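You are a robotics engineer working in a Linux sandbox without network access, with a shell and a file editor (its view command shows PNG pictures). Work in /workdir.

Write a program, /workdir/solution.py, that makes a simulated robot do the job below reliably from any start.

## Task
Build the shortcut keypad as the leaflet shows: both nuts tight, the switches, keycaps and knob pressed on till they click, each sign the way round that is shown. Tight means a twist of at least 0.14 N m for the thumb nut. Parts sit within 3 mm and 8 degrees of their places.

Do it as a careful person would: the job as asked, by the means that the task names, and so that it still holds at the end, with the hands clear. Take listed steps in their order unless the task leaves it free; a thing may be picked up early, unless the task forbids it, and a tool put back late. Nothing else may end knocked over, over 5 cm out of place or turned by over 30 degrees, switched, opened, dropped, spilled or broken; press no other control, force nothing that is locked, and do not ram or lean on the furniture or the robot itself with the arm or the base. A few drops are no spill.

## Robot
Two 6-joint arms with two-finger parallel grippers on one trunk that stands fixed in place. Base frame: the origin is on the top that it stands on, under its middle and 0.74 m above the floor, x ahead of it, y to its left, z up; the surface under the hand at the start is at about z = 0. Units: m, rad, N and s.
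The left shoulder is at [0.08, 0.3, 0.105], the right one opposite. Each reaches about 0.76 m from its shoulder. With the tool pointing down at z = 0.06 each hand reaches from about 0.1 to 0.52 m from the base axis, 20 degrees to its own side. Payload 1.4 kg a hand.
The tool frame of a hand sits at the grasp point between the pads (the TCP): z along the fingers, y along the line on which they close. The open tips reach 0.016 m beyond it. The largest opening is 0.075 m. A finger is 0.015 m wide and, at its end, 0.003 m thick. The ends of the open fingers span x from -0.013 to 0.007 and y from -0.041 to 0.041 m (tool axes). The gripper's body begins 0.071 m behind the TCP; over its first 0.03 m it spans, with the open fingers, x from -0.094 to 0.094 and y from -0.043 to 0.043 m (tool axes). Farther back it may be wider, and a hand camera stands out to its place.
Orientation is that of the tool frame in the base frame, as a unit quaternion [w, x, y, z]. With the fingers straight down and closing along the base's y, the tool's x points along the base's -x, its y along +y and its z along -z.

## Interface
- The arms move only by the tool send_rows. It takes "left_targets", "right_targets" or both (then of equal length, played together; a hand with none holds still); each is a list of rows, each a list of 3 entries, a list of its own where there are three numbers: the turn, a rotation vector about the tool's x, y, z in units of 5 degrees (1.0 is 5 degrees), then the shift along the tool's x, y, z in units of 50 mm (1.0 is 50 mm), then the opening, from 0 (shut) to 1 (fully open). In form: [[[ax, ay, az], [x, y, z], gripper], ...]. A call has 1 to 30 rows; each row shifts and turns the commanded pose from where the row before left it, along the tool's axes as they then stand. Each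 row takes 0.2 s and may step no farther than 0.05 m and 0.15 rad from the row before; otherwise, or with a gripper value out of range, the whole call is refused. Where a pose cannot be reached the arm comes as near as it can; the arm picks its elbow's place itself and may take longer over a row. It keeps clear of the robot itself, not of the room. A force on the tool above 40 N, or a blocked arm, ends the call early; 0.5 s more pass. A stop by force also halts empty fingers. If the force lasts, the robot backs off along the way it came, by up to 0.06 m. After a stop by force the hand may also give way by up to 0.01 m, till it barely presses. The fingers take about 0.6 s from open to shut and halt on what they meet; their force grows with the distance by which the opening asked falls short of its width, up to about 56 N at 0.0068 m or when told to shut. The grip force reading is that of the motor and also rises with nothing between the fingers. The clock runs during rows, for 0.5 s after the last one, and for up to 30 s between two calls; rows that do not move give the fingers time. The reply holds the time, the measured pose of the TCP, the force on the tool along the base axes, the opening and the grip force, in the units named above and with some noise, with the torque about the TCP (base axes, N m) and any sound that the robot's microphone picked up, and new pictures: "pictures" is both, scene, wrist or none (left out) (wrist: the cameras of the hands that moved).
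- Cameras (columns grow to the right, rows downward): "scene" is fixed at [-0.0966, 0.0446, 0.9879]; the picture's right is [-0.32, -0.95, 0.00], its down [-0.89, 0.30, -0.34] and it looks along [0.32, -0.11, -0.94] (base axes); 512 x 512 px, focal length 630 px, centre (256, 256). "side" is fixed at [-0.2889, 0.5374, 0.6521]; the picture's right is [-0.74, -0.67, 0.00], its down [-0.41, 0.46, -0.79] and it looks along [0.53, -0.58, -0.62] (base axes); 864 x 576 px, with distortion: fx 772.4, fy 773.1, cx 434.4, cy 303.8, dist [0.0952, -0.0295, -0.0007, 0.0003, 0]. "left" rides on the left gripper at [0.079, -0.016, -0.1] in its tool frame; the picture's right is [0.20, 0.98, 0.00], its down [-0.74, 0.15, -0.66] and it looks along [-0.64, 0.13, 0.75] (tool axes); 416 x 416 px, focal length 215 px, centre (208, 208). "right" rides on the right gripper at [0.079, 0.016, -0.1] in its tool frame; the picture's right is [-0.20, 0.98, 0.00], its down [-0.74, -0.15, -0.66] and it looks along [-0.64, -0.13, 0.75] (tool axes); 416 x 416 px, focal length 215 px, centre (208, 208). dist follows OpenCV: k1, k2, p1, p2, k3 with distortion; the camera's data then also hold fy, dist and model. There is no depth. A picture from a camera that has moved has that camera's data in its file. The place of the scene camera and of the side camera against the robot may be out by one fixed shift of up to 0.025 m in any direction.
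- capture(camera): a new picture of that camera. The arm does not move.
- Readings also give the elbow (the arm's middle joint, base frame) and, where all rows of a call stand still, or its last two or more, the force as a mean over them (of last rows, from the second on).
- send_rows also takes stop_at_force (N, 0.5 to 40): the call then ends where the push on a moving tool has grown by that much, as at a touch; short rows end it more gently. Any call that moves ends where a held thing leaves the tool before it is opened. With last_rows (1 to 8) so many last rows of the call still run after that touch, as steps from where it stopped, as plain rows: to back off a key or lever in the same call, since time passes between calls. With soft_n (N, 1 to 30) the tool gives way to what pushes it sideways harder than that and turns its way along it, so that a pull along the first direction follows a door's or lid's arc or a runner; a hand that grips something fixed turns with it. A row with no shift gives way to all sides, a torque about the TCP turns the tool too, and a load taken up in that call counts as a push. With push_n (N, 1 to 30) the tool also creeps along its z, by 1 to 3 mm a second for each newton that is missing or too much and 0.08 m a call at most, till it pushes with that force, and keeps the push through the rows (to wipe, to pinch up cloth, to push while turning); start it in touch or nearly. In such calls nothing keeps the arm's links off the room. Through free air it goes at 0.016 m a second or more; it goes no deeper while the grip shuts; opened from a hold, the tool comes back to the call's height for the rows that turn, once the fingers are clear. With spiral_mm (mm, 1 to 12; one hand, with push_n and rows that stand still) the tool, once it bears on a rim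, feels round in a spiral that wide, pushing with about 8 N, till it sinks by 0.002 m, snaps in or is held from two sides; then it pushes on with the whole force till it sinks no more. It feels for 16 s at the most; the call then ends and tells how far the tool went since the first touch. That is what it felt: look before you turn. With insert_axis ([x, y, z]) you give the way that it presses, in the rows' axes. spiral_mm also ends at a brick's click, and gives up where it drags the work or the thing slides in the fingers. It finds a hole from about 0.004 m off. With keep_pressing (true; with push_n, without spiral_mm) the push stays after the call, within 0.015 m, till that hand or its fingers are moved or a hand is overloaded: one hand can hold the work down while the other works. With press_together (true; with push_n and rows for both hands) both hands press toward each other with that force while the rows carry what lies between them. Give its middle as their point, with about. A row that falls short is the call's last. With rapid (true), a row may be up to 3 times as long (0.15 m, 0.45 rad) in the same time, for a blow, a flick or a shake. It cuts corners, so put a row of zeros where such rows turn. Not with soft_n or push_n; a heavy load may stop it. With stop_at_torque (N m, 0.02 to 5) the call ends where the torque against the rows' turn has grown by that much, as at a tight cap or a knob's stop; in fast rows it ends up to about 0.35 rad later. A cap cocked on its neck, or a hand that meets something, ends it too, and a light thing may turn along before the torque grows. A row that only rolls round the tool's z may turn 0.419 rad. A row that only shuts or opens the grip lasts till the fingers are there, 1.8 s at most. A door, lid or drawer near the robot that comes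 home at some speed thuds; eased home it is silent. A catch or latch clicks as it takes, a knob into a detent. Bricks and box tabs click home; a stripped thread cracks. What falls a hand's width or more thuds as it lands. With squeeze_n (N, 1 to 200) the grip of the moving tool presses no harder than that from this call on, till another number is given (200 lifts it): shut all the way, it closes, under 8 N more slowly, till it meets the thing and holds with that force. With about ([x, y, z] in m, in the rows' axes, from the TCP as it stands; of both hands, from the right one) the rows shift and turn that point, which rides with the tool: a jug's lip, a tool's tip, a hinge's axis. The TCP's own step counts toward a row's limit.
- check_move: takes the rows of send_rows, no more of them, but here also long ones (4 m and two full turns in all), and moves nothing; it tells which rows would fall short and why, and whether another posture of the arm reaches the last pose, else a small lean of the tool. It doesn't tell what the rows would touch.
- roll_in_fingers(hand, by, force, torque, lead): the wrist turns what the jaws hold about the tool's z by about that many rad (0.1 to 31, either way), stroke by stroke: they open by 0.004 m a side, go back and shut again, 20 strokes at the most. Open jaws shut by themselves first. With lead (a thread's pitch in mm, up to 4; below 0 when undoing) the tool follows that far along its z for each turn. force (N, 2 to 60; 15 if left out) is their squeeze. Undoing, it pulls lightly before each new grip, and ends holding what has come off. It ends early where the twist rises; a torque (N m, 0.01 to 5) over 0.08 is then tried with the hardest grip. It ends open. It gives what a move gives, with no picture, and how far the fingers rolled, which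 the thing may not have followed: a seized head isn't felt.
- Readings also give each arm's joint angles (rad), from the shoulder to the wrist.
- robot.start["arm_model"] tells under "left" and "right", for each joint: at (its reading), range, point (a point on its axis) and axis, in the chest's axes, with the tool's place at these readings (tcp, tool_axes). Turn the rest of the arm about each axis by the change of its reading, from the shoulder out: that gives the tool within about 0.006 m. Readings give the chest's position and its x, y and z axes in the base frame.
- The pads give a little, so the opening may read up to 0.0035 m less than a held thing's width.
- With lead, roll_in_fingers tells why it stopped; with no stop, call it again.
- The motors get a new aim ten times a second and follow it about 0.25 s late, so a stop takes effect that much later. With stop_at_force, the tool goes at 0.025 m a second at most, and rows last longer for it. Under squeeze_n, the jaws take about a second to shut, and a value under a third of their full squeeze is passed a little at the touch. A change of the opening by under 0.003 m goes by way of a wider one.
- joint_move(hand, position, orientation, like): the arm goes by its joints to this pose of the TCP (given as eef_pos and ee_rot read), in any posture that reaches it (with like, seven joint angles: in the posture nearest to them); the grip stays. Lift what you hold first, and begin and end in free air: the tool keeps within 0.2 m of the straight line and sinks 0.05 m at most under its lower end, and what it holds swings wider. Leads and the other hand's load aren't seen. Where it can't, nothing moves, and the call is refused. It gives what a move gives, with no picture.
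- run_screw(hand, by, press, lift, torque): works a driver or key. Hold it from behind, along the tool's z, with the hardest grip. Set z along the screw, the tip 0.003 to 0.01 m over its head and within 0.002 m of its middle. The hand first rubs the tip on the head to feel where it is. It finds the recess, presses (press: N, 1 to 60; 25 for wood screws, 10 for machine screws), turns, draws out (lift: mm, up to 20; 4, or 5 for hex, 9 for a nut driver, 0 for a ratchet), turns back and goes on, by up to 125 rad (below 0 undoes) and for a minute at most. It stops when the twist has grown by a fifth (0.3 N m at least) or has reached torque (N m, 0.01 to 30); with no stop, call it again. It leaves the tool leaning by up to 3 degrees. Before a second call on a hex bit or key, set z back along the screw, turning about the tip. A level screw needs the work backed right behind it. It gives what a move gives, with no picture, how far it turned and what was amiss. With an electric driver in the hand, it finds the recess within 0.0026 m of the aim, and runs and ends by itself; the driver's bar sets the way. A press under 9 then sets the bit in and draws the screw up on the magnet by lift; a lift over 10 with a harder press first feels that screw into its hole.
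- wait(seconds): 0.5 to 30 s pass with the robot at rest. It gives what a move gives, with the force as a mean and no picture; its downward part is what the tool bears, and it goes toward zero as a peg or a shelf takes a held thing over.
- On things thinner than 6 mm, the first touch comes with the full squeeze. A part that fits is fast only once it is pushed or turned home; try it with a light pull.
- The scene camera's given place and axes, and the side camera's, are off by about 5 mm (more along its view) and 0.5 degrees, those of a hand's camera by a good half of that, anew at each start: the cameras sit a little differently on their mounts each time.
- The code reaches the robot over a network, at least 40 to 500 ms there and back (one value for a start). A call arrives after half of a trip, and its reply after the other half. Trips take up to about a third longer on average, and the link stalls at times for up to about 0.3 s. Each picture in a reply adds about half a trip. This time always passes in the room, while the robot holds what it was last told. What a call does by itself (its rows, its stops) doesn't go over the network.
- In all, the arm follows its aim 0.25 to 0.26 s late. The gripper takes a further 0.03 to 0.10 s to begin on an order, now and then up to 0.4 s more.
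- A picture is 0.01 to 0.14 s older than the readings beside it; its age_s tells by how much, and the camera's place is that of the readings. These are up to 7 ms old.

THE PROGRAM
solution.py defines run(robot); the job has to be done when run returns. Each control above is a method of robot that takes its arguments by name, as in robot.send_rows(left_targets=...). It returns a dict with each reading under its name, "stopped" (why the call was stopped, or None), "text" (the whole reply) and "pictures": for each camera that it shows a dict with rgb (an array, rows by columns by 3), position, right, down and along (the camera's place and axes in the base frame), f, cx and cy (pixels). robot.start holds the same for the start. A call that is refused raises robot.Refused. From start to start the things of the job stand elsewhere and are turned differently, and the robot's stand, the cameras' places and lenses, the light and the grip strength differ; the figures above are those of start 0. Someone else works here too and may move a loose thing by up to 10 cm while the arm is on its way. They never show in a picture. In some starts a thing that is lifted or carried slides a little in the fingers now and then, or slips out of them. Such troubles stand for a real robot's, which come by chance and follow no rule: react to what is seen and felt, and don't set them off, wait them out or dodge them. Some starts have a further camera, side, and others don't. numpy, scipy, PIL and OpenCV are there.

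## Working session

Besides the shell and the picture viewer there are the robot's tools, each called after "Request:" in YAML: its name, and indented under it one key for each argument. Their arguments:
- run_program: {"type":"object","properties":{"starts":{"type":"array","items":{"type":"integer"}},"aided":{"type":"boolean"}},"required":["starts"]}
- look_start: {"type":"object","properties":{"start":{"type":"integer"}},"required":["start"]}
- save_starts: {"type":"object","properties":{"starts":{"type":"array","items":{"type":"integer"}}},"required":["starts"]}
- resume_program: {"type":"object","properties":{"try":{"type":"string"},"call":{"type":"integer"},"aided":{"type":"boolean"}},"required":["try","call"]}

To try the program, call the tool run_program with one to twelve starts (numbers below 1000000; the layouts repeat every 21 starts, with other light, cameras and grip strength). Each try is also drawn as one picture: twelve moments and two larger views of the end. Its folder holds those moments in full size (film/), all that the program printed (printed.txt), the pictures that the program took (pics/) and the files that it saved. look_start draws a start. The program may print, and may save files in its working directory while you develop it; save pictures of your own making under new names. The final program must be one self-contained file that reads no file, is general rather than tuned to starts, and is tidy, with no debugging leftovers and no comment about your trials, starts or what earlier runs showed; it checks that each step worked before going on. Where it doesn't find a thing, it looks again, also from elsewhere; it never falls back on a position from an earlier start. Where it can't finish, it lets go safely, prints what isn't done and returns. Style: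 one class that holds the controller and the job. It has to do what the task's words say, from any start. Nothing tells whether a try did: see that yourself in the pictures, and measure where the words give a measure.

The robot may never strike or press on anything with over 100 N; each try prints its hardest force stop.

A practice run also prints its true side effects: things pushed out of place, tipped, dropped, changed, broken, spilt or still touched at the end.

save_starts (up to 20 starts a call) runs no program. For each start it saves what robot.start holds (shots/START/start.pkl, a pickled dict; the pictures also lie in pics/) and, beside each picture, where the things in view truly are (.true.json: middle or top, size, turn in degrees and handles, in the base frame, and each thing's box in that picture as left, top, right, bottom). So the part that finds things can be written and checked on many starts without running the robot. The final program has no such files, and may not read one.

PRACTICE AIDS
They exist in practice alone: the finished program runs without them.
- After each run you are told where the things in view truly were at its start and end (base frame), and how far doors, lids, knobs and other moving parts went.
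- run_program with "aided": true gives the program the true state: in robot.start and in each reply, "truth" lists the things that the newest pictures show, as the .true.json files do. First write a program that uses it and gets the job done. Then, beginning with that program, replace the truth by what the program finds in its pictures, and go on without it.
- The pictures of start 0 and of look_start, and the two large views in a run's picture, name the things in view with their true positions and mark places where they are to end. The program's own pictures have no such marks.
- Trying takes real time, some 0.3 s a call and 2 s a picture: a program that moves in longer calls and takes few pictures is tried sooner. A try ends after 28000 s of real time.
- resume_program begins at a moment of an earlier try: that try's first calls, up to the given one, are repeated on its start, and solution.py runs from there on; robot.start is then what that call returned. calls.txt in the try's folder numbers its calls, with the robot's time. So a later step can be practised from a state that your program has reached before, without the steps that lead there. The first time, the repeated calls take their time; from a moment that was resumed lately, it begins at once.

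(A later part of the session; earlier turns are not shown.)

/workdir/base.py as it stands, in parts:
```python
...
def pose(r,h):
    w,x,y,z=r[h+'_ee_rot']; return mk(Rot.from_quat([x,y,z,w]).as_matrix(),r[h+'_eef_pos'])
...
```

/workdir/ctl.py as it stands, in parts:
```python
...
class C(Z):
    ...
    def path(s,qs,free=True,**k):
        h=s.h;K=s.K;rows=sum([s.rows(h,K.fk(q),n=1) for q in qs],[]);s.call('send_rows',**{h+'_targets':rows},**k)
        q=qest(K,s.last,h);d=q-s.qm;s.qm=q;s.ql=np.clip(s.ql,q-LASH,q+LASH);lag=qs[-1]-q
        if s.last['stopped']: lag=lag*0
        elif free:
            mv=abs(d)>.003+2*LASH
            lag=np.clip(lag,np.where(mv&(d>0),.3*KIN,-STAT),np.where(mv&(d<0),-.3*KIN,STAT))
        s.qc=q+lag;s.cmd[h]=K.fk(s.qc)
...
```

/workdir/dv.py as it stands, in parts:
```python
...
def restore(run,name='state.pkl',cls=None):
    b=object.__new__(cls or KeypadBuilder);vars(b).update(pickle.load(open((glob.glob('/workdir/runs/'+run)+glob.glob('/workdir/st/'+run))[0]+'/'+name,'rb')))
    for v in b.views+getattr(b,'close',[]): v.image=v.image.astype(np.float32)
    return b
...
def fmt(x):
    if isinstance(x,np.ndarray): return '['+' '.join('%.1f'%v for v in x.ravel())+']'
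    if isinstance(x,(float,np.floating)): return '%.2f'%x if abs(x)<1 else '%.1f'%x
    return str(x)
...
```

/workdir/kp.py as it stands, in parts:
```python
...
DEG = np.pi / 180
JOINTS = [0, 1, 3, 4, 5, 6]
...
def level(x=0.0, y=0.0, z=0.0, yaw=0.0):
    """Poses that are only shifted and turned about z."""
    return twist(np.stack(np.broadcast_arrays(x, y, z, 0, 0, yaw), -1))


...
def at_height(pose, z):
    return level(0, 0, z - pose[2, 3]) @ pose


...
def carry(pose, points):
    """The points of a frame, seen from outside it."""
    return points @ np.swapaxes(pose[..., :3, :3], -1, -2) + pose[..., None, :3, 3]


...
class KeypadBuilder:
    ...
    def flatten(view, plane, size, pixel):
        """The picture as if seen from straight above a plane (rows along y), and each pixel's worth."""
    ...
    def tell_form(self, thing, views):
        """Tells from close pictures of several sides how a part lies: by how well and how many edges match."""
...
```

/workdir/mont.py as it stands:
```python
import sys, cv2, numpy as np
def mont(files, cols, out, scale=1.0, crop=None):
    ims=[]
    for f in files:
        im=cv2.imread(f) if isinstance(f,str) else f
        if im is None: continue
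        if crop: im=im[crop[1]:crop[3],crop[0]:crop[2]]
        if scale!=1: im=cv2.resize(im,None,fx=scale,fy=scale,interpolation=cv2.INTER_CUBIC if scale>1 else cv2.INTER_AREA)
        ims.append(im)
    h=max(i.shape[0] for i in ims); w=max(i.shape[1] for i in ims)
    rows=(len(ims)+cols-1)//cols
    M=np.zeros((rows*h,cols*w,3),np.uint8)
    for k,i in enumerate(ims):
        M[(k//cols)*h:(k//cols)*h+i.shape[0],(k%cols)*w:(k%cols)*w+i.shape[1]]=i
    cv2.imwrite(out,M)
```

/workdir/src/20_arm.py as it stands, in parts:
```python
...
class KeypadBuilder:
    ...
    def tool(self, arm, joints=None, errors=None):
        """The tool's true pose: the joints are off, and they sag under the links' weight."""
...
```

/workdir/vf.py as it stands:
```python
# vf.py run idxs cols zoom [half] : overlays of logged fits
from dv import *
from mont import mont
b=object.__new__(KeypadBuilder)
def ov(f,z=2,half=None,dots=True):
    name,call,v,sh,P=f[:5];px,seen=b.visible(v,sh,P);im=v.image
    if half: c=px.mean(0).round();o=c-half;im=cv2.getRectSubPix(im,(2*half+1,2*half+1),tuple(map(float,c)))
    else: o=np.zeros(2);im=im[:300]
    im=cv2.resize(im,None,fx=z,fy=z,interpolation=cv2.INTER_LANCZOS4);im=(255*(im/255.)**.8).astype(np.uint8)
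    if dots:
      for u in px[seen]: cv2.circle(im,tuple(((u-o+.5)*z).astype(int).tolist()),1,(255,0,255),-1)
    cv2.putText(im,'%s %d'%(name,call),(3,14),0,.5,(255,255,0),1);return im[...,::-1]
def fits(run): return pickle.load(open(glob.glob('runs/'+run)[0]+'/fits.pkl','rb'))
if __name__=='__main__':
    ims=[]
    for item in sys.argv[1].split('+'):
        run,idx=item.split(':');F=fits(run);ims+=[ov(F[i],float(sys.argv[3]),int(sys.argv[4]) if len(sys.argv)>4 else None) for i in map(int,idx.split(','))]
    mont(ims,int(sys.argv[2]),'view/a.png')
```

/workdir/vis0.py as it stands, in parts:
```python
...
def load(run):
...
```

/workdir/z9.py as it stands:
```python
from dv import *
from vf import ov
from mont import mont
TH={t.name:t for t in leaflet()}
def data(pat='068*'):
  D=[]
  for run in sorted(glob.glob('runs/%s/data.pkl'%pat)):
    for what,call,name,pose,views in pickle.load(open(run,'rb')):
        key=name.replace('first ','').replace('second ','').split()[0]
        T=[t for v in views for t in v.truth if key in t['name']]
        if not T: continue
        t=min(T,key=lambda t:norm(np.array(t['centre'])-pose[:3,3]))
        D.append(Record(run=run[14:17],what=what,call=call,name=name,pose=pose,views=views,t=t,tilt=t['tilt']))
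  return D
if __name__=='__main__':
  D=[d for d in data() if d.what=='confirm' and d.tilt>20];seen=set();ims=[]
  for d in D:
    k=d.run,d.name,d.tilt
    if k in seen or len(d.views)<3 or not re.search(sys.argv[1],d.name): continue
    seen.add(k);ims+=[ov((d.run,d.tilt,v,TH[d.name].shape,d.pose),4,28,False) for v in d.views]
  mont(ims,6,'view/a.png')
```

```bash
cd /workdir; python vf.py '069_start211:2,3,4,6,9,10+069_start224:2,6,7,8,11+069_start220:2,12+069_start228:2,15,16' 6 4 30; grep -n -A12 'f-16\|felt -1[0-9]' runs/069_start226/log.txt | head -5; grep -B8 'felt -1[0-9]' runs/069_start226/log.txt runs/069_start211/log.txt | grep -v trim | cut -c18-190
```

```text
198:625 1027s felt -16.3 0.00 15.2 [0.9 -0.8]
199-625 1027s MISHAP the fingers do not come down beside the second nut | z0-13 t180 [354.0 151.0]
200-637 1048s located second nut 0.45 [352.5 145.9 -0.1] 0 | z0-13 t0
201-639 1048s plan second nut True left True 0.47 0.00 2 10.0 [250.2 -97.3]
202-647 1065s forms [19.1 15.5 15.9 20.9]
/log.txt-596 979s TIPPED second nut
/log.txt-606 998s located second nut 0.53 [351.7 145.7 0.2] 0 | z0-13 t0
/log.txt-609 1000s plan second nut True left True 0.47 0.00 2 10.0 [250.2 -97.3]
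/log.txt-617 1018s forms [19.2 15.2 14.9 21.5]
/log.txt-617 1018s confirm second nut 0.35 [0.1 0.0 -0.1] 2 #36 | z0-13 t180
/log.txt-619 1018s plan second nut False left False 14.9 0.00 2 10.0 [380.0 180.0]
/log.txt-621 1023s confirm second nut 0.40 [-0.1 -0.2 0.1] 2 #37 | z0-13 t180
/log.txt:625 1027s felt -16.3 0.00 15.2 [0.9 -0.8]

/log.txt-639 1048s plan second nut True left True 0.47 0.00 2 10.0 [250.2 -97.3]
/log.txt-647 1065s forms [19.1 15.5 15.9 20.9]
/log.txt-647 1065s confirm second nut 0.35 [0.3 0.3 -0.1] 2 #38 | z0-13 t180
/log.txt-649 1065s plan second nut False left False 15.5 1.0 2 10.0 [380.0 180.0]
/log.txt-651 1071s confirm second nut 0.36 [-1.0 -0.4 -0.1] 2 #39 | z0-13 t180
/log.txt:657 1077s felt -12.9 0.00 13.0 [4.1 -2.1]

/log.txt-669 1097s located second nut 0.40 [352.4 145.5 -0.1] 0 | z0-13 t0
/log.txt-671 1097s plan second nut True left True 0.47 0.00 2 10.0 [250.2 -97.3]
/log.txt-679 1115s forms [18.7 15.2 15.7 20.6]
/log.txt-679 1115s confirm second nut 0.34 [-0.0 0.1 -0.1] 2 #40 | z0-13 t180
/log.txt-681 1115s plan second nut False left False 16.1 1.0 2 10.0 [380.0 180.0]
/log.txt-683 1120s confirm second nut 0.38 [-0.4 -0.2 -0.1] 2 #41 | z0-13 t180
/log.txt:688 1125s felt -16.9 0.00 14.4 [-3.5 -0.6]

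/log.txt-581 991s TIPPED first nut
/log.txt-591 1010s located first nut 0.45 [312.7 155.8 0.0] 0 | z0-13 t180
/log.txt-594 1011s plan first nut True left True 3.4 0.00 2 10.0 [123.2 -170.2]
/log.txt-602 1029s forms [13.3 14.5 14.6 18.2]
/log.txt-602 1029s confirm first nut 0.31 [-0.1 -0.1 -0.1] 2 #36 | z0-13 t180
/log.txt-604 1029s plan first nut False left False 14.9 0.00 2 10.0 [220.0 80.0]
/log.txt-606 1034s confirm first nut 0.31 [0.5 0.5 -0.0] 2 #37 | z0-13 t180
/log.txt:610 1038s felt -12.1 0.00 14.7 [1.1 1.2]
/log.txt-610 1038s MISHAP the fingers do not come down beside the first nut | z0-13 t180 [293.0 164.0]
/log.txt-622 1059s located first nut 0.39 [312.1 155.7 -0.0] 0 | z0-13 t180
/log.txt-624 1059s plan first nut True left True 3.4 0.00 2 10.0 [123.2 -170.2]
/log.txt-632 1077s forms [14.6 13.7 14.7 18.2]
/log.txt-632 1077s confirm first nut 0.32 [0.1 0.2 -0.2] 2 #38 | z0-13 t180
/log.txt-634 1077s plan first nut False left False 16.1 1.0 2 10.0 [160.0 120.0]
/log.txt-636 1084s confirm first nut 0.26 [-1.0 1.2 -0.2] 2 #39 | z0-13 t180
/log.txt:640 1088s felt -10.0 0.00 12.5 [2.7 0.2]
```

View /workdir/view/a.png

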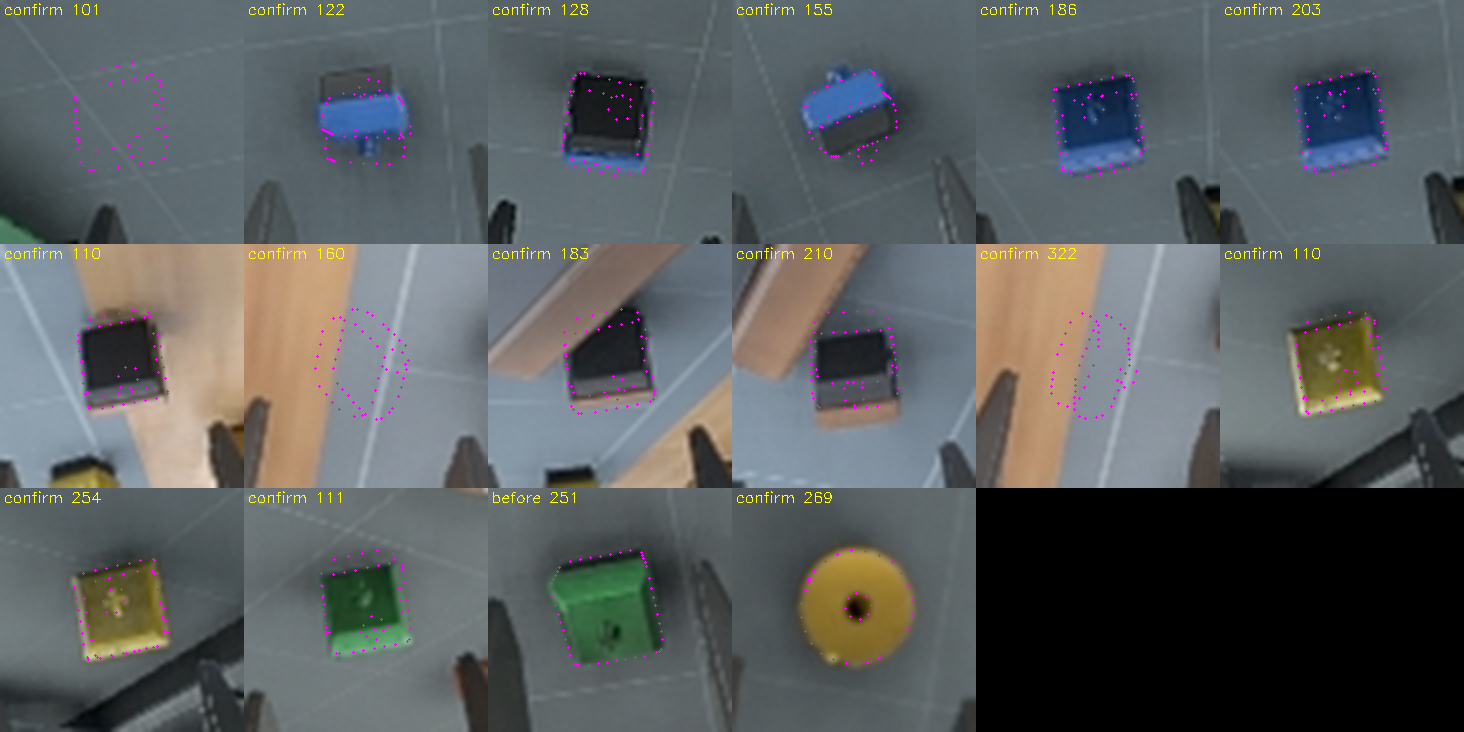

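```bash
cd /workdir; grep -v trim runs/069_start227/log.txt | awk '$1>=712 && $1<=770' | cut -c1-220; cat > z15.py <<'E'
from dv import *
R=[]
for run in sorted(glob.glob('runs/06[89]*')):
    if not os.path.exists(run+'/log.txt'): continue
    L=pickle.load(open(run+'/log.pkl','rb'))
    for l in open(run+'/log.txt'):
        w=l.split()
        if len(w)>3 and w[2]=='felt':
            n,k,r=L[int(w[0])];a='left' if 'left_targets' in k else 'right';q=r[a+'_ee_rot'];M=Rotation.from_quat([*q[1:],q[0]]).as_matrix()
            R.append((M[2,0],float(w[3])))
R=np.array(R)
for lo,hi in(-1,-.45),(-.45,-.3),(-.3,.3),(.3,1): print(lo,hi,np.sort(R[(R[:,0]>lo)&(R[:,0]<hi),1]).round().astype(int))
L=pickle.load(open('runs/069_start227/log.pkl','rb'))
for i in range(744,753):
    n,k,r=L[i]
    if n=='send_rows': print(i,len(k.get('right_targets',[])),r['right_eef_pos'],r['right_ee_rot'],r['right_wrist_force'],r['stopped'])
E
python z15.py
```

```text
714 1267s plan first nut False right False 8.6 0.00 2 10.0 [280.0 -220.0]
716 1273s confirm first nut 0.38 [0.2 -1.4 0.3] 2 #47 | z0-13 t180
720 1278s felt 0.53 0.00 6.5 [2.5 -1.3]
722 1280s before 0.31 [0.1 -0.5 0.6 0.2 -0.1 -0.6] #48
723 1282s gap 19.5 [-0.1 0.4 -0.5] | z0-13 t180
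733 1295s plan first nut False right False 4.5 4.2 2 10.0 [280.0 -226.1]
736 1304s confirm first nut 0.37 [0.4 0.4 -0.2] 2 #49
740 1308s felt -1.2 0.00 9.6 [-0.7 -2.6]
743 1312s before 0.35 [-0.7 -1.0 -0.2 0.3 0.3 -0.0] #50
744 1313s gap 19.4 [0.6 0.9 0.4] | z0-13 t180
748 1322s MISHAP the right arm was stopped: stopped in row 9 (right hand): the force on the tool passed its limit at  | z5-29 t108 [280.0 -226.0]
752 1327s MISHAP the first nut slipped out of the fingers | z0-13 t0 [230.0 -263.0]
764 1350s located first nut 0.50 [229.9 -259.5 0.0] 0 | z0-13 t0
767 1353s plan first nut True right True 1.1 0.00 2 10.0 [268.5 97.5]
-1 -0.45 [-3 -2 -1 -1 -1 -1 -1 -1 -1 -1 -1 -1 -1 -1 -1 -1  0  0  0  0  0  0  0  0  0  0  0  0  0  0  0  1  1  1  2  2]
-0.45 -0.3 []
-0.3 0.3 [-17 -16 -13 -12 -10  -3  -3  -2  -2  -2  -1  -1  -1  -1  -1  -1  -1  -1  -1  -1  -1  -1  -1  -1  -1  -1  -1  -1  -1  -1  -1  -1  -1  -1   0   0   0   0   0   0   0   0   0   0   0   0   0   0   0   0   0   0   0   0
   0   0   0   0   0   0   0   0   0   0   0   0   0   0   0   0   0   0   0   0   0   0   0   0   0   0   0   0   0   0   0   0   0   0   0   0   0   0   0   0   0   0   0   0   0   0   0   0   0   0   0   0   0   1
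   1   1   1   1   1   1   1   1   1   1   1   1   1   1   1   1   1   1   1   1   1   1   1   1   1   1   1   1   1   1   1   1   2   2   2   2   2]
0.3 1 [-12 -10  -7  -6  -6  -6  -6  -6  -6  -6  -5  -5  -5  -5  -5  -5  -5  -4  -4  -4  -4  -4  -4  -4  -4  -3  -2  -2  -2  -1  -1  -1  -1  -1   0   0   0   0   0   0   0   0   0   0   0   0   0   0   0   0   0   0   0   0
   0   0   1   1   1   1   1   1   1   1   1   2   2   2]
744 1 [0.2806, -0.2357, 0.018] [-0.216, 0.679, -0.665, -0.224] [-0.4, -0.7, -0.5] None
745 2 [0.2786, -0.2551, 0.0464] [-0.214, 0.678, -0.665, -0.228] [1.5, 0.2, -0.7] None
747 17 [0.2861, -0.2167, 0.042] [0.234, 0.683, -0.66, 0.206] [0.7, 0.7, 0.3] None
748 9 [0.2842, -0.2189, 0.0343] [0.247, 0.683, -0.657, 0.201] [0.0, -0.4, 0.4] stopped in row 9 (right hand): the force on the tool passed its limit at 40 N (the readings are from after the stop); the commanded pose is now the measured one
749 2 [0.2849, -0.2031, 0.054] [0.245, 0.684, -0.657, 0.202] [-0.1, -1.4, -0.6] None
752 16 [0.2754, -0.2295, 0.0732] [0.128, -0.678, 0.691, 0.214] [-1.2, -0.1, -0.1] stopped in row 14 (right hand): the held thing left the tool; the commanded pose is now the measured one
```

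```bash
cd /workdir; cat > z15.py <<'E'
from dv import *
for run in sorted(glob.glob('runs/069*')):
    if not os.path.exists(run+'/log.txt'): continue
    L=pickle.load(open(run+'/log.pkl','rb'))
    for l in open(run+'/log.txt'):
        w=l.split()
        if len(w)>3 and w[2]=='felt':
            n,k,r=L[int(w[0])];a='left' if 'left_targets' in k else 'right';q=r[a+'_ee_rot'];M=Rotation.from_quat([*q[1:],q[0]]).as_matrix()
            if M[2,0]>.3: print(run[-3:],' '.join(w[:6]),a,r[a+'_eef_pos'],fmt(np.array(r[a+'_joint angles'])[JOINTS]),[L[int(w[0])+j][2][a+'_wrist_force'] for j in(-1,0)],[k for k in r if 'reach' in k])
E
python z15.py | sort -k5 -n | cut -c1-200
```

```text
224 548 961s felt -10.3 0.00 11.9 right [0.3006, -0.1454, 0.0273] [0.8 0.7 1.5 1.4 1.9 -0.4] [[0.6, 2.6, 5.7], [-1.5, 0.3, 11.9]] []
227 112 263s felt -6.7 0.00 16.0 left [0.1959, 0.2917, 0.0188] [-0.3 0.3 2.2 1.2 1.4 0.3] [[2.4, 2.3, 5.4], [2.3, 0.5, 16.0]] []
228 719 1078s felt -6.5 0.00 16.1 left [0.1063, 0.1263, 0.0241] [0.8 0.2 2.3 1.1 1.1 0.7] [[2.9, 2.5, 7.6], [1.6, 2.7, 16.1]] []
227 74 200s felt -6.4 0.00 15.1 left [0.196, 0.2915, 0.0188] [-0.3 0.3 2.2 1.2 1.4 0.4] [[4.0, 1.2, 8.3], [0.6, -0.5, 15.1]] []
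227 683 1212s felt -6.2 0.00 14.0 left [0.1353, 0.0724, 0.0219] [0.8 0.4 2.0 1.1 1.1 0.8] [[3.9, 2.7, 7.2], [0.1, 2.4, 14.0]] []
216 512 896s felt -5.8 0.00 13.2 left [0.1344, -0.017, 0.0269] [0.9 0.5 1.9 1.0 1.0 1.1] [[3.6, 1.8, 6.5], [-1.1, 3.2, 13.2]] []
224 515 915s felt -5.7 0.00 12.5 right [0.2943, -0.1528, 0.0214] [0.9 0.6 1.7 1.3 1.9 -0.5] [[1.6, 3.4, 4.1], [-0.4, 1.6, 12.5]] []
227 281 550s felt -5.5 0.00 11.1 left [0.1738, 0.0908, 0.0204] [0.7 0.5 1.9 1.2 1.2 0.6] [[4.7, -0.3, 4.5], [2.0, 2.3, 11.1]] []
228 214 397s felt -5.2 0.00 10.7 right [0.2652, -0.1506, 0.0257] [0.9 0.6 1.7 1.4 1.9 -0.5] [[0.5, 1.9, 5.0], [-1.0, 1.0, 10.7]] []
228 151 304s felt -5.1 0.00 10.3 right [0.2638, -0.1378, 0.0264] [0.9 0.6 1.6 1.4 1.9 -0.5] [[0.4, 3.3, 4.7], [-1.4, 0.2, 10.3]] []
216 545 953s felt -5.0 0.00 11.4 left [0.1251, -0.0241, 0.0252] [1.0 0.6 1.6 1.2 1.1 0.9] [[2.3, -0.9, 3.6], [1.2, 0.2, 11.4]] []
211 73 182s felt -4.8 0.00 9.6 right [0.1938, -0.1887, 0.0243] [0.6 0.5 1.9 1.3 1.5 0.1] [[3.0, 1.0, 3.3], [0.7, 0.3, 9.6]] []
220 147 357s felt -4.4 0.00 11.3 left [0.3399, 0.0056, 0.0228] [0.5 0.6 1.7 0.9 1.0 1.5] [[-1.4, 2.3, 4.9], [-1.6, 1.0, 11.3]] []
226 328 581s felt -4.4 0.00 8.7 right [0.3057, -0.1941, 0.0176] [0.3 0.7 1.5 1.5 1.4 0.2] [[0.1, -0.8, 1.0], [-0.1, -0.6, 8.7]] []
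226 72 193s felt -4.4 0.00 11.7 right [0.1424, 0.0036, 0.0248] [0.9 0.6 1.7 1.2 1.1 0.9] [[3.8, 1.2, 2.8], [1.2, 0.4, 11.7]] []
227 379 724s felt -4.0 0.00 11.4 left [0.3406, 0.1416, 0.0163] [0.8 0.7 1.5 1.3 2.0 -0.7] [[0.4, -1.9, 3.9], [-0.9, 0.2, 11.4]] []
226 361 634s felt -3.9 0.00 11.8 right [0.2927, -0.1608, 0.0173] [0.8 0.6 1.8 1.2 1.9 -0.7] [[-0.1, 1.7, 1.3], [-0.2, 2.2, 11.8]] []
220 483 924s felt -3.6 0.00 10.8 left [0.1697, -0.0072, 0.0236] [0.9 0.7 1.5 1.3 1.1 0.8] [[2.8, 0.0, 4.2], [1.2, -0.3, 10.8]] []
228 540 856s felt -3.6 0.00 9.1 left [0.1769, -0.0238, 0.027] [0.9 0.8 1.4 1.4 1.1 0.7] [[3.1, -1.9, 3.6], [0.4, -1.2, 9.1]] []
220 215 458s felt -3.2 0.00 10.4 left [0.3409, 0.0056, 0.0215] [0.5 0.7 1.5 1.1 1.0 1.3] [[2.8, 1.1, 4.4], [-1.2, 0.9, 10.4]] []
228 119 259s felt -2.1 0.00 11.6 right [0.261, -0.1587, 0.019] [0.2 0.4 2.0 1.1 1.1 0.9] [[0.9, -1.4, 3.9], [2.1, -0.3, 11.6]] []
227 594 1074s felt -1.1 0.00 10.4 left [0.1232, 0.1734, 0.0136] [0.6 0.2 2.3 1.1 1.3 0.5] [[-0.2, 1.2, 0.9], [2.5, 1.2, 10.4]] []
211 253 483s felt -0.99 0.00 9.3 left [0.169, 0.2733, 0.0313] [0.2 0.4 2.2 1.3 1.6 0.1] [[-0.6, -0.2, 1.3], [4.4, 0.5, 9.3]] []
228 677 1011s felt -0.67 0.00 8.3 left [0.155, 0.2595, 0.0168] [-0.2 -0.1 2.5 1.1 1.4 0.5] [[-0.4, 0.0, 0.7], [2.0, 2.8, 8.3]] []
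216 412 712s felt -0.47 0.00 7.0 left [0.2915, 0.1481, 0.0138] [0.3 0.7 1.6 1.4 1.3 0.5] [[0.6, 0.1, 0.0], [3.1, 0.3, 7.0]] []
226 291 524s felt -0.23 0.00 7.5 right [0.2381, -0.3046, 0.012] [0.3 0.4 2.1 1.2 1.8 -0.4] [[1.4, 0.9, 0.5], [1.8, 1.4, 7.5]] []
220 699 1231s felt -0.16 0.00 8.7 left [0.1208, 0.2407, 0.0192] [0.4 -0.1 2.5 1.1 1.5 0.6] [[-0.8, -0.2, -0.5], [2.1, 0.7, 8.7]] []
223 527 939s felt -0.03 0.00 7.8 left [0.248, 0.2044, 0.0187] [0.0 0.4 2.1 1.1 1.1 0.7] [[-0.2, 0.2, 0.3], [2.7, 1.7, 7.8]] []
220 74 203s felt -0.02 0.00 8.3 left [0.2244, 0.2468, 0.0136] [-0.0 0.4 2.1 1.2 1.3 0.4] [[0.2, 0.1, 0.2], [2.6, 1.2, 8.3]] []
223 655 1145s felt 0.07 0.00 8.0 left [0.2358, 0.1526, 0.0198] [0.5 0.6 1.7 1.4 1.4 0.3] [[-0.3, -0.2, 0.3], [2.2, 0.0, 8.0]] []
216 208 384s felt 0.10 0.00 6.6 right [0.2171, -0.2815, 0.0225] [0.1 0.5 2.0 1.3 1.5 0.1] [[0.7, 0.4, -0.4], [2.7, -0.7, 6.6]] []
228 412 669s felt 0.11 0.00 7.6 right [0.2967, -0.2371, 0.0189] [0.2 0.7 1.6 1.5 1.5 0.1] [[-0.1, -0.3, 0.1], [5.1, 0.6, 7.6]] []
211 159 332s felt 0.13 0.00 6.6 right [0.2785, -0.1498, 0.0193] [0.9 0.6 1.7 1.3 1.9 -0.6] [[0.5, 1.8, -0.5], [0.6, 1.7, 6.6]] []
224 476 860s felt 0.18 0.00 7.3 right [0.2893, -0.2017, 0.0142] [0.3 0.7 1.6 1.4 1.4 0.3] [[0.9, 1.0, -0.1], [5.4, 1.6, 7.3]] []
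224 74 195s felt 0.27 0.00 7.3 left [0.3389, 0.2097, 0.0147] [0.1 0.7 1.5 1.4 1.2 0.6] [[0.1, 0.2, 0.7], [1.7, 0.3, 7.3]] []
220 791 1379s felt 0.38 0.00 5.8 right [0.3628, -0.0866, 0.0224] [0.3 0.8 1.3 1.4 1.0 0.9] [[2.1, -0.5, -0.3], [-0.4, 0.4, 5.8]] []
220 293 600s felt 0.43 0.00 7.6 left [0.2448, 0.3696, 0.0149] [-0.2 0.5 1.9 1.3 1.7 -0.2] [[1.8, 0.1, -0.8], [2.7, 1.2, 7.6]] []
223 77 214s felt 0.43 0.00 6.8 left [0.3068, 0.1613, 0.0172] [0.0 0.3 2.2 0.8 1.0 1.3] [[0.1, 0.0, 0.7], [-0.6, 3.2, 6.8]] []
224 698 1180s felt 0.43 0.00 8.9 left [0.1691, 0.0801, 0.0149] [0.6 0.1 2.4 0.7 1.0 1.4] [[1.6, 0.2, 0.3], [-0.6, 2.6, 8.9]] []
228 77 185s felt 0.49 0.00 6.8 left [0.312, 0.1964, 0.0163] [0.1 0.6 1.7 1.3 1.2 0.6] [[0.1, 0.7, -0.5], [1.0, 1.1, 6.8]] []
228 273 472s felt 0.53 0.00 7.1 left [0.234, 0.1896, 0.0165] [0.3 0.5 1.9 1.3 1.4 0.3] [[0.1, -0.6, 0.7], [2.1, -1.2, 7.1]] []
227 405 767s felt 0.79 0.00 6.3 right [0.1561, -0.1735, 0.0222] [0.5 0.3 2.2 1.2 1.3 0.4] [[1.4, 0.0, 0.1], [0.8, -1.0, 6.3]] []
224 596 1028s felt 0.83 0.00 7.1 right [0.2922, -0.1649, 0.0154] [0.1 0.5 1.9 1.1 1.1 0.9] [[-0.5, 0.3, 1.0], [2.5, -2.9, 7.1]] []
224 629 1079s felt 1.2 0.00 7.6 right [0.2836, -0.1577, 0.0154] [0.2 0.5 2.0 1.1 1.1 0.9] [[0.6, 0.2, -0.7], [2.5, -1.2, 7.6]] []
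226 533 889s felt 1.2 0.00 5.2 right [-0.0004, 0.1262, 0.0281] [1.4 0.7 1.5 1.0 0.9 1.4] [[0.3, 0.7, 0.0], [-0.7, -1.9, 5.2]] []
220 539 1009s felt 1.3 0.00 6.6 right [0.329, -0.0581, 0.0212] [0.4 0.7 1.6 1.2 1.0 1.1] [[1.1, 0.4, 0.0], [1.6, -0.8, 6.6]] []
220 761 1332s felt 1.6 0.00 5.9 right [0.3684, -0.0913, 0.0221] [0.3 0.8 1.4 1.3 1.0 0.9] [[0.4, -0.5, 0.1], [1.1, -0.5, 5.9]] []
211 697 1167s felt 1.7 0.00 6.0 left [0.2143, 0.1046, 0.0134] [0.4 0.3 2.1 1.0 1.1 1.1] [[0.4, 0.5, -0.2], [1.4, 1.0, 6.0]] []
211 324 608s felt 1.9 0.00 6.1 right [0.3048, 0.1054, 0.0175] [1.3 0.7 1.6 0.7 2.2 -1.9] [[0.0, 0.5, 0.6], [-1.9, -0.2, 6.1]] []
```

```bash
cd /workdir; cat > z15.py <<'E'
from dv import *
for run in sorted(glob.glob('runs/069*')):
    if not os.path.exists(run+'/log.txt'): continue
    L=pickle.load(open(run+'/log.pkl','rb'));b=restore(run[5:])
    for l in open(run+'/log.txt'):
        w=l.split()
        if len(w)>3 and w[2]=='plan': cost=l.split('False')[-1].split()[0]
        if len(w)>3 and w[2]=='felt':
            n,k,r=L[int(w[0])];a='left' if 'left_targets' in k else 'right';arm=b.arms[a=='right'];T=b.tool(arm,np.array(r[a+'_joint angles'])[JOINTS])
            if T[2,0]>.3:
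                P=carry(T,np.array([[-.094,-.043,-.071],[-.094,.043,-.071]]))
                print(run[-3:],w[0],w[3],a,'cost',cost,'gap %.0f'%(r[a+'_finger_gap']*1e3),'pitch %.1f roll %.1f'%tuple(np.arcsin(T[2,:2])/DEG),fmt(T[:3,3]*1e3),fmt(P*1e3),[L[int(w[0])+j][2][a+'_wrist_force'][2] for j in(-3,-2,-1,0,1,2)])
E
python z15.py | sort -k3 -n | cut -c1-200
```

```text
211 73 -4.8 right cost 5.2 gap 31 pitch 35.6 roll 0.0 [200.2 -193.7 20.7] [324.0 -173.8 23.8 282.0 -98.7 23.8] [-0.6, -0.7, 3.3, 9.6, -0.3, 0.2]Traceback (most recent call last):
  File "/workdir/z15.py", line 12, in <module>
    print(run[-3:],w[0],w[3],a,'cost',cost,'gap %.0f'%(r[a+'_finger_gap']*1e3),'pitch %.1f roll %.1f'%tuple(np.arcsin(T[2,:2])/DEG),fmt(T[:3,3]*1e3),fmt(P*1e3),[L[int(w[0])+j][2][a+'_wrist_force'][2] for j in(-3,-2,-1,0,1,2)])
                                                                                                                                                                 ~~~~~~~~~~~~~~~~~^^^^^^^^^^^^^^^^^^
KeyError: 'right_wrist_force'
```

```bash
cd /workdir; sed -i 's/for j in(-3,-2,-1,0,1,2)/for j in(-2,-1,0)/' z15.py; python z15.py | sort -k3 -n | cut -c1-200 | head -34
```

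```text
224 548 -10.3 right cost 4.7 gap 35 pitch 35.7 roll -1.0 [298.2 -153.5 28.2] [358.0 -43.3 31.7 273.0 -30.7 30.2] [0.1, 5.7, 11.9]
227 112 -6.7 left cost 10.0 gap 31 pitch 34.5 roll 0.8 [188.7 292.1 22.0] [306.5 335.0 26.6 251.1 400.7 27.8] [-0.4, 5.4, 16.0]
228 719 -6.5 left cost 5.5 gap 36 pitch 34.7 roll -0.3 [102.9 133.0 21.8] [221.8 93.3 26.9 219.4 179.2 26.4] [0.0, 7.6, 16.1]
227 74 -6.4 left cost 6.0 gap 31 pitch 34.3 roll 1.0 [188.7 291.8 22.1] [306.1 335.7 27.0 250.2 401.0 28.5] [0.5, 8.3, 15.1]
227 683 -6.2 left cost 4.9 gap 36 pitch 34.9 roll 0.1 [134.3 83.9 22.8] [254.5 48.4 27.1 249.0 134.3 27.3] [0.0, 7.2, 14.0]
216 512 -5.8 left cost 4.6 gap 36 pitch 34.6 roll 0.1 [134.3 -7.2 22.0] [258.9 -20.5 27.1 238.1 63.0 27.2] [0.2, 6.5, 13.2]
224 515 -5.7 right cost 4.5 gap 36 pitch 34.6 roll -0.4 [291.9 -161.0 22.2] [337.9 -44.4 27.6 251.9 -42.2 27.0] [0.2, 4.1, 12.5]
227 281 -5.5 left cost 4.8 gap 36 pitch 34.0 roll 0.6 [171.6 101.7 22.1] [288.7 57.4 28.0 289.7 143.3 28.9] [0.2, 4.5, 11.1]
228 214 -5.2 right cost 4.5 gap 30 pitch 34.5 roll 0.7 [258.5 -150.6 20.6] [312.6 -37.5 25.4 227.0 -29.3 26.5] [1.6, 5.0, 10.7]
228 151 -5.1 right cost 4.6 gap 30 pitch 34.6 roll 0.7 [257.2 -137.9 21.3] [312.7 -25.5 25.8 227.2 -16.3 26.7] [1.0, 4.7, 10.3]
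216 545 -5.0 left cost 4.6 gap 37 pitch 34.5 roll -0.0 [126.3 -14.4 21.7] [241.0 -64.9 27.1 246.5 20.9 27.1] [-1.7, 3.6, 11.4]
211 73 -4.8 right cost 5.2 gap 31 pitch 35.6 roll 0.0 [200.2 -193.7 20.7] [324.0 -173.8 23.8 282.0 -98.7 23.8] [-0.7, 3.3, 9.6]
220 147 -4.4 left cost 4.7 gap 31 pitch 34.2 roll -0.1 [341.3 12.6 20.1] [439.1 91.0 26.0 365.5 135.6 25.9] [0.1, 4.9, 11.3]
226 328 -4.4 right cost 5.0 gap 33 pitch 35.6 roll 0.2 [301.2 -201.4 20.6] [418.9 -244.8 23.6 419.2 -158.8 23.9] [0.9, 1.0, 8.7]
226 72 -4.4 right cost 4.6 gap 31 pitch 33.6 roll 0.0 [145.7 -7.8 19.6] [261.8 -54.5 26.7 264.6 31.4 26.7] [0.3, 2.8, 11.7]
227 379 -4.0 left cost 4.7 gap 36 pitch 34.9 roll 0.3 [340.0 152.8 19.0] [298.4 34.5 23.3 384.4 35.6 23.7] [-0.3, 3.9, 11.4]
226 361 -3.9 right cost 4.4 gap 33 pitch 34.1 roll 1.1 [292.9 -171.8 19.7] [334.2 -53.5 25.0 248.3 -54.8 26.6] [-0.3, 1.3, 11.8]
220 483 -3.6 left cost 5.6 gap 33 pitch 34.3 roll 0.8 [173.3 -1.3 20.9] [290.0 -46.8 26.0 291.8 39.2 27.2] [0.4, 4.2, 10.8]
228 540 -3.6 left cost 4.7 gap 33 pitch 34.5 roll 0.5 [176.2 -16.3 19.9] [290.7 -67.2 24.6 296.5 18.6 25.4] [-0.1, 3.6, 9.1]
220 215 -3.2 left cost 4.7 gap 31 pitch 33.7 roll 0.2 [342.9 12.5 19.2] [452.9 72.5 25.9 388.3 129.2 26.2] [-0.7, 4.4, 10.4]
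228 119 -2.1 right cost 4.6 gap 31 pitch 34.2 roll -1.1 [259.8 -156.8 18.4] [308.5 -272.2 25.0 371.5 -213.6 23.4] [-0.6, 3.9, 11.6]
227 594 -1.1 left cost 6.1 gap 30 pitch 35.4 roll 0.2 [119.8 182.9 16.6] [235.5 134.7 19.9 239.4 220.6 20.2] [-0.4, 0.9, 10.4]
211 253 -0.99 left cost 6.0 gap 37 pitch 35.2 roll 0.1 [180.3 260.3 17.4] [298.0 217.3 21.2 298.0 303.3 21.3] [0.6, 1.3, 9.3]
228 677 -0.67 left cost 9.2 gap 37 pitch 23.1 roll -0.1 [148.3 259.7 17.3] [259.4 310.5 45.9 198.3 371.1 45.8] [0.6, 0.7, 8.3]
216 412 -0.47 left cost 9.3 gap 31 pitch 35.3 roll 0.1 [286.1 154.1 16.7] [410.1 135.7 20.2 392.7 220.0 20.3] [0.0, 0.0, 7.0]
226 291 -0.23 right cost 4.9 gap 34 pitch 35.3 roll 0.3 [231.9 -310.7 16.7] [350.0 -268.5 20.1 295.1 -202.4 20.5] [1.1, 0.5, 7.5]
220 699 -0.16 left cost 12.5 gap 36 pitch 23.2 roll 10.9 [117.6 241.3 20.3] [240.0 221.2 39.1 220.8 303.4 55.4] [0.5, -0.5, 8.7]
223 527 -0.03 left cost 4.4 gap 31 pitch 35.1 roll -0.3 [244.2 207.3 16.7] [358.2 259.4 21.0 297.7 320.6 20.6] [0.5, 0.3, 7.8]
220 74 -0.02 left cost 5.2 gap 31 pitch 35.0 roll 0.1 [222.9 245.6 16.7] [346.8 264.6 20.9 305.4 340.0 21.1] [0.8, 0.2, 8.3]
223 655 0.07 left cost 4.8 gap 37 pitch 35.2 roll 0.0 [234.6 157.3 16.5] [345.9 99.7 20.4 356.9 185.0 20.4] [1.0, 0.3, 8.0]
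216 208 0.10 right cost 5.4 gap 36 pitch 35.2 roll 0.1 [211.2 -282.0 16.5] [331.5 -317.4 20.2 326.0 -231.6 20.3] [-0.7, -0.4, 6.6]
228 412 0.11 right cost 5.0 gap 36 pitch 35.1 roll -0.1 [294.9 -233.8 16.3] [412.7 -276.8 20.4 412.6 -190.8 20.3] [0.4, 0.1, 7.6]
211 159 0.13 right cost 4.9 gap 31 pitch 35.7 roll 0.5 [286.5 -155.7 16.0] [328.7 -37.6 18.4 242.7 -38.2 19.2] [-0.8, -0.5, 6.6]
224 476 0.18 right cost 4.9 gap 36 pitch 35.6 roll -0.2 [281.5 -208.4 17.0] [399.3 -251.1 20.2 399.1 -165.1 20.0] [-0.7, -0.1, 7.3]
```

```bash
cd /workdir; cat z10.py; cat > z16.py <<'E'
from z9 import *
D=[d for d in data('069*') if d.what=='confirm' and 'switch' in d.name and d.tilt>20]
print(len(D),D[0].t)
ims=[]
b=object.__new__(KeypadBuilder)
for d in D:
    for v in d.views: v.image=np.float32(v.image)
    t=TH[d.name];t.pose=at_height(d.pose,0);b.tell_form(t,d.views)
    row=[b.flatten(v,t.pose@level(z=.015),(90,90),.4*MM)[0].clip(0,255).astype(np.uint8)[...,::-1] for v in d.views]
    im=np.hstack(row+[0*row[0]]*(3-len(row))).copy()
    for j in range(3): cv2.rectangle(im,(90*j+45-6,45-19),(90*j+45+11,45+19),(255,0,255))
    cv2.putText(im,'%s %d t%d p%d'%(d.run,d.call,d.tilt,np.arccos(-d.views[-1].tool[2,2])/DEG),(2,10),0,.4,(255,255,255));ims.append(im)
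mont(ims,5,'view/a.png')
E
python z16.py
```

```text
from z9 import *
b=object.__new__(KeypadBuilder)
def tc(views,shape,poses,blur=.7,K=4):
        self=b;total=count=0
        for view in views:
            smooth = cv2.GaussianBlur(view.image, (0, 0), blur) * blur
            pixels, seen = self.visible(view, shape, poses)
            along = unit(self.project(view, carry(poses, shape[:, :3] + 1e-4 * shape[:, 3:6])) - pixels)
            down, right = (cv2.remap(slope, pixels.astype(np.float32), None, cv2.INTER_LINEAR) for slope in np.gradient(smooth, axis=(0, 1)))
            across = norm(right * along[..., 1:] - down * along[..., :1], axis=-1)
            aslant = norm(right * along[..., :1] + down * along[..., 1:], axis=-1)
            total = total + (seen * np.sqrt(across / (across + 2 * aslant + K))).sum(-1);count = count + seen.sum(-1)
        return total,count
D=[];c=Counter()
for d in data():
    k=d.run,d.name,d.tilt
    if d.what=='confirm' and norm(np.array(d.t['centre'][:2])-d.pose[:2,3])<.03:
        c[k]+=1
        if c[k]<=(2 if d.tilt else 1): D.append(d)
for d in D:
    for v in d.views: v.image=np.float32(v.image)
if __name__=='__main__':
  R=[]
  for d in D:
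    t=TH[d.name];row=[]
    for j,form in enumerate(t.forms):
        x,y,yaw=grid(span(6,1.5),span(6,1.5),np.arange(0,360/(form.kind.turns or 360),15))
        poses=level(d.pose[0,3]+x*MM,d.pose[1,3]+y*MM,0,yaw*DEG)
        p,s=b.search(d.views,form.shape,poses,[2,2,.1,.1,.1,8]);P=[p]
        if form.kind.turns==1 and j: P.append(b.search(d.views,form.shape,p@level(span(3,1)*MM,0,0,np.pi),[2,2,.1,.1,.1,8])[0])
        row+=[(j,p,b.coloured(t,form.kind,d.views,p)) for p in P]
    R.append(row)
  pickle.dump(R,open('forms_fit.pkl','wb'))
31 {'name': 'blue key switch', 'centre': [0.277, -0.141, 0.008], 'size': [0.016, 0.016, 0.016], 'yaw': 93.0, 'tilt': 176, 'foot_top_z': [0.0, 0.016]}
```

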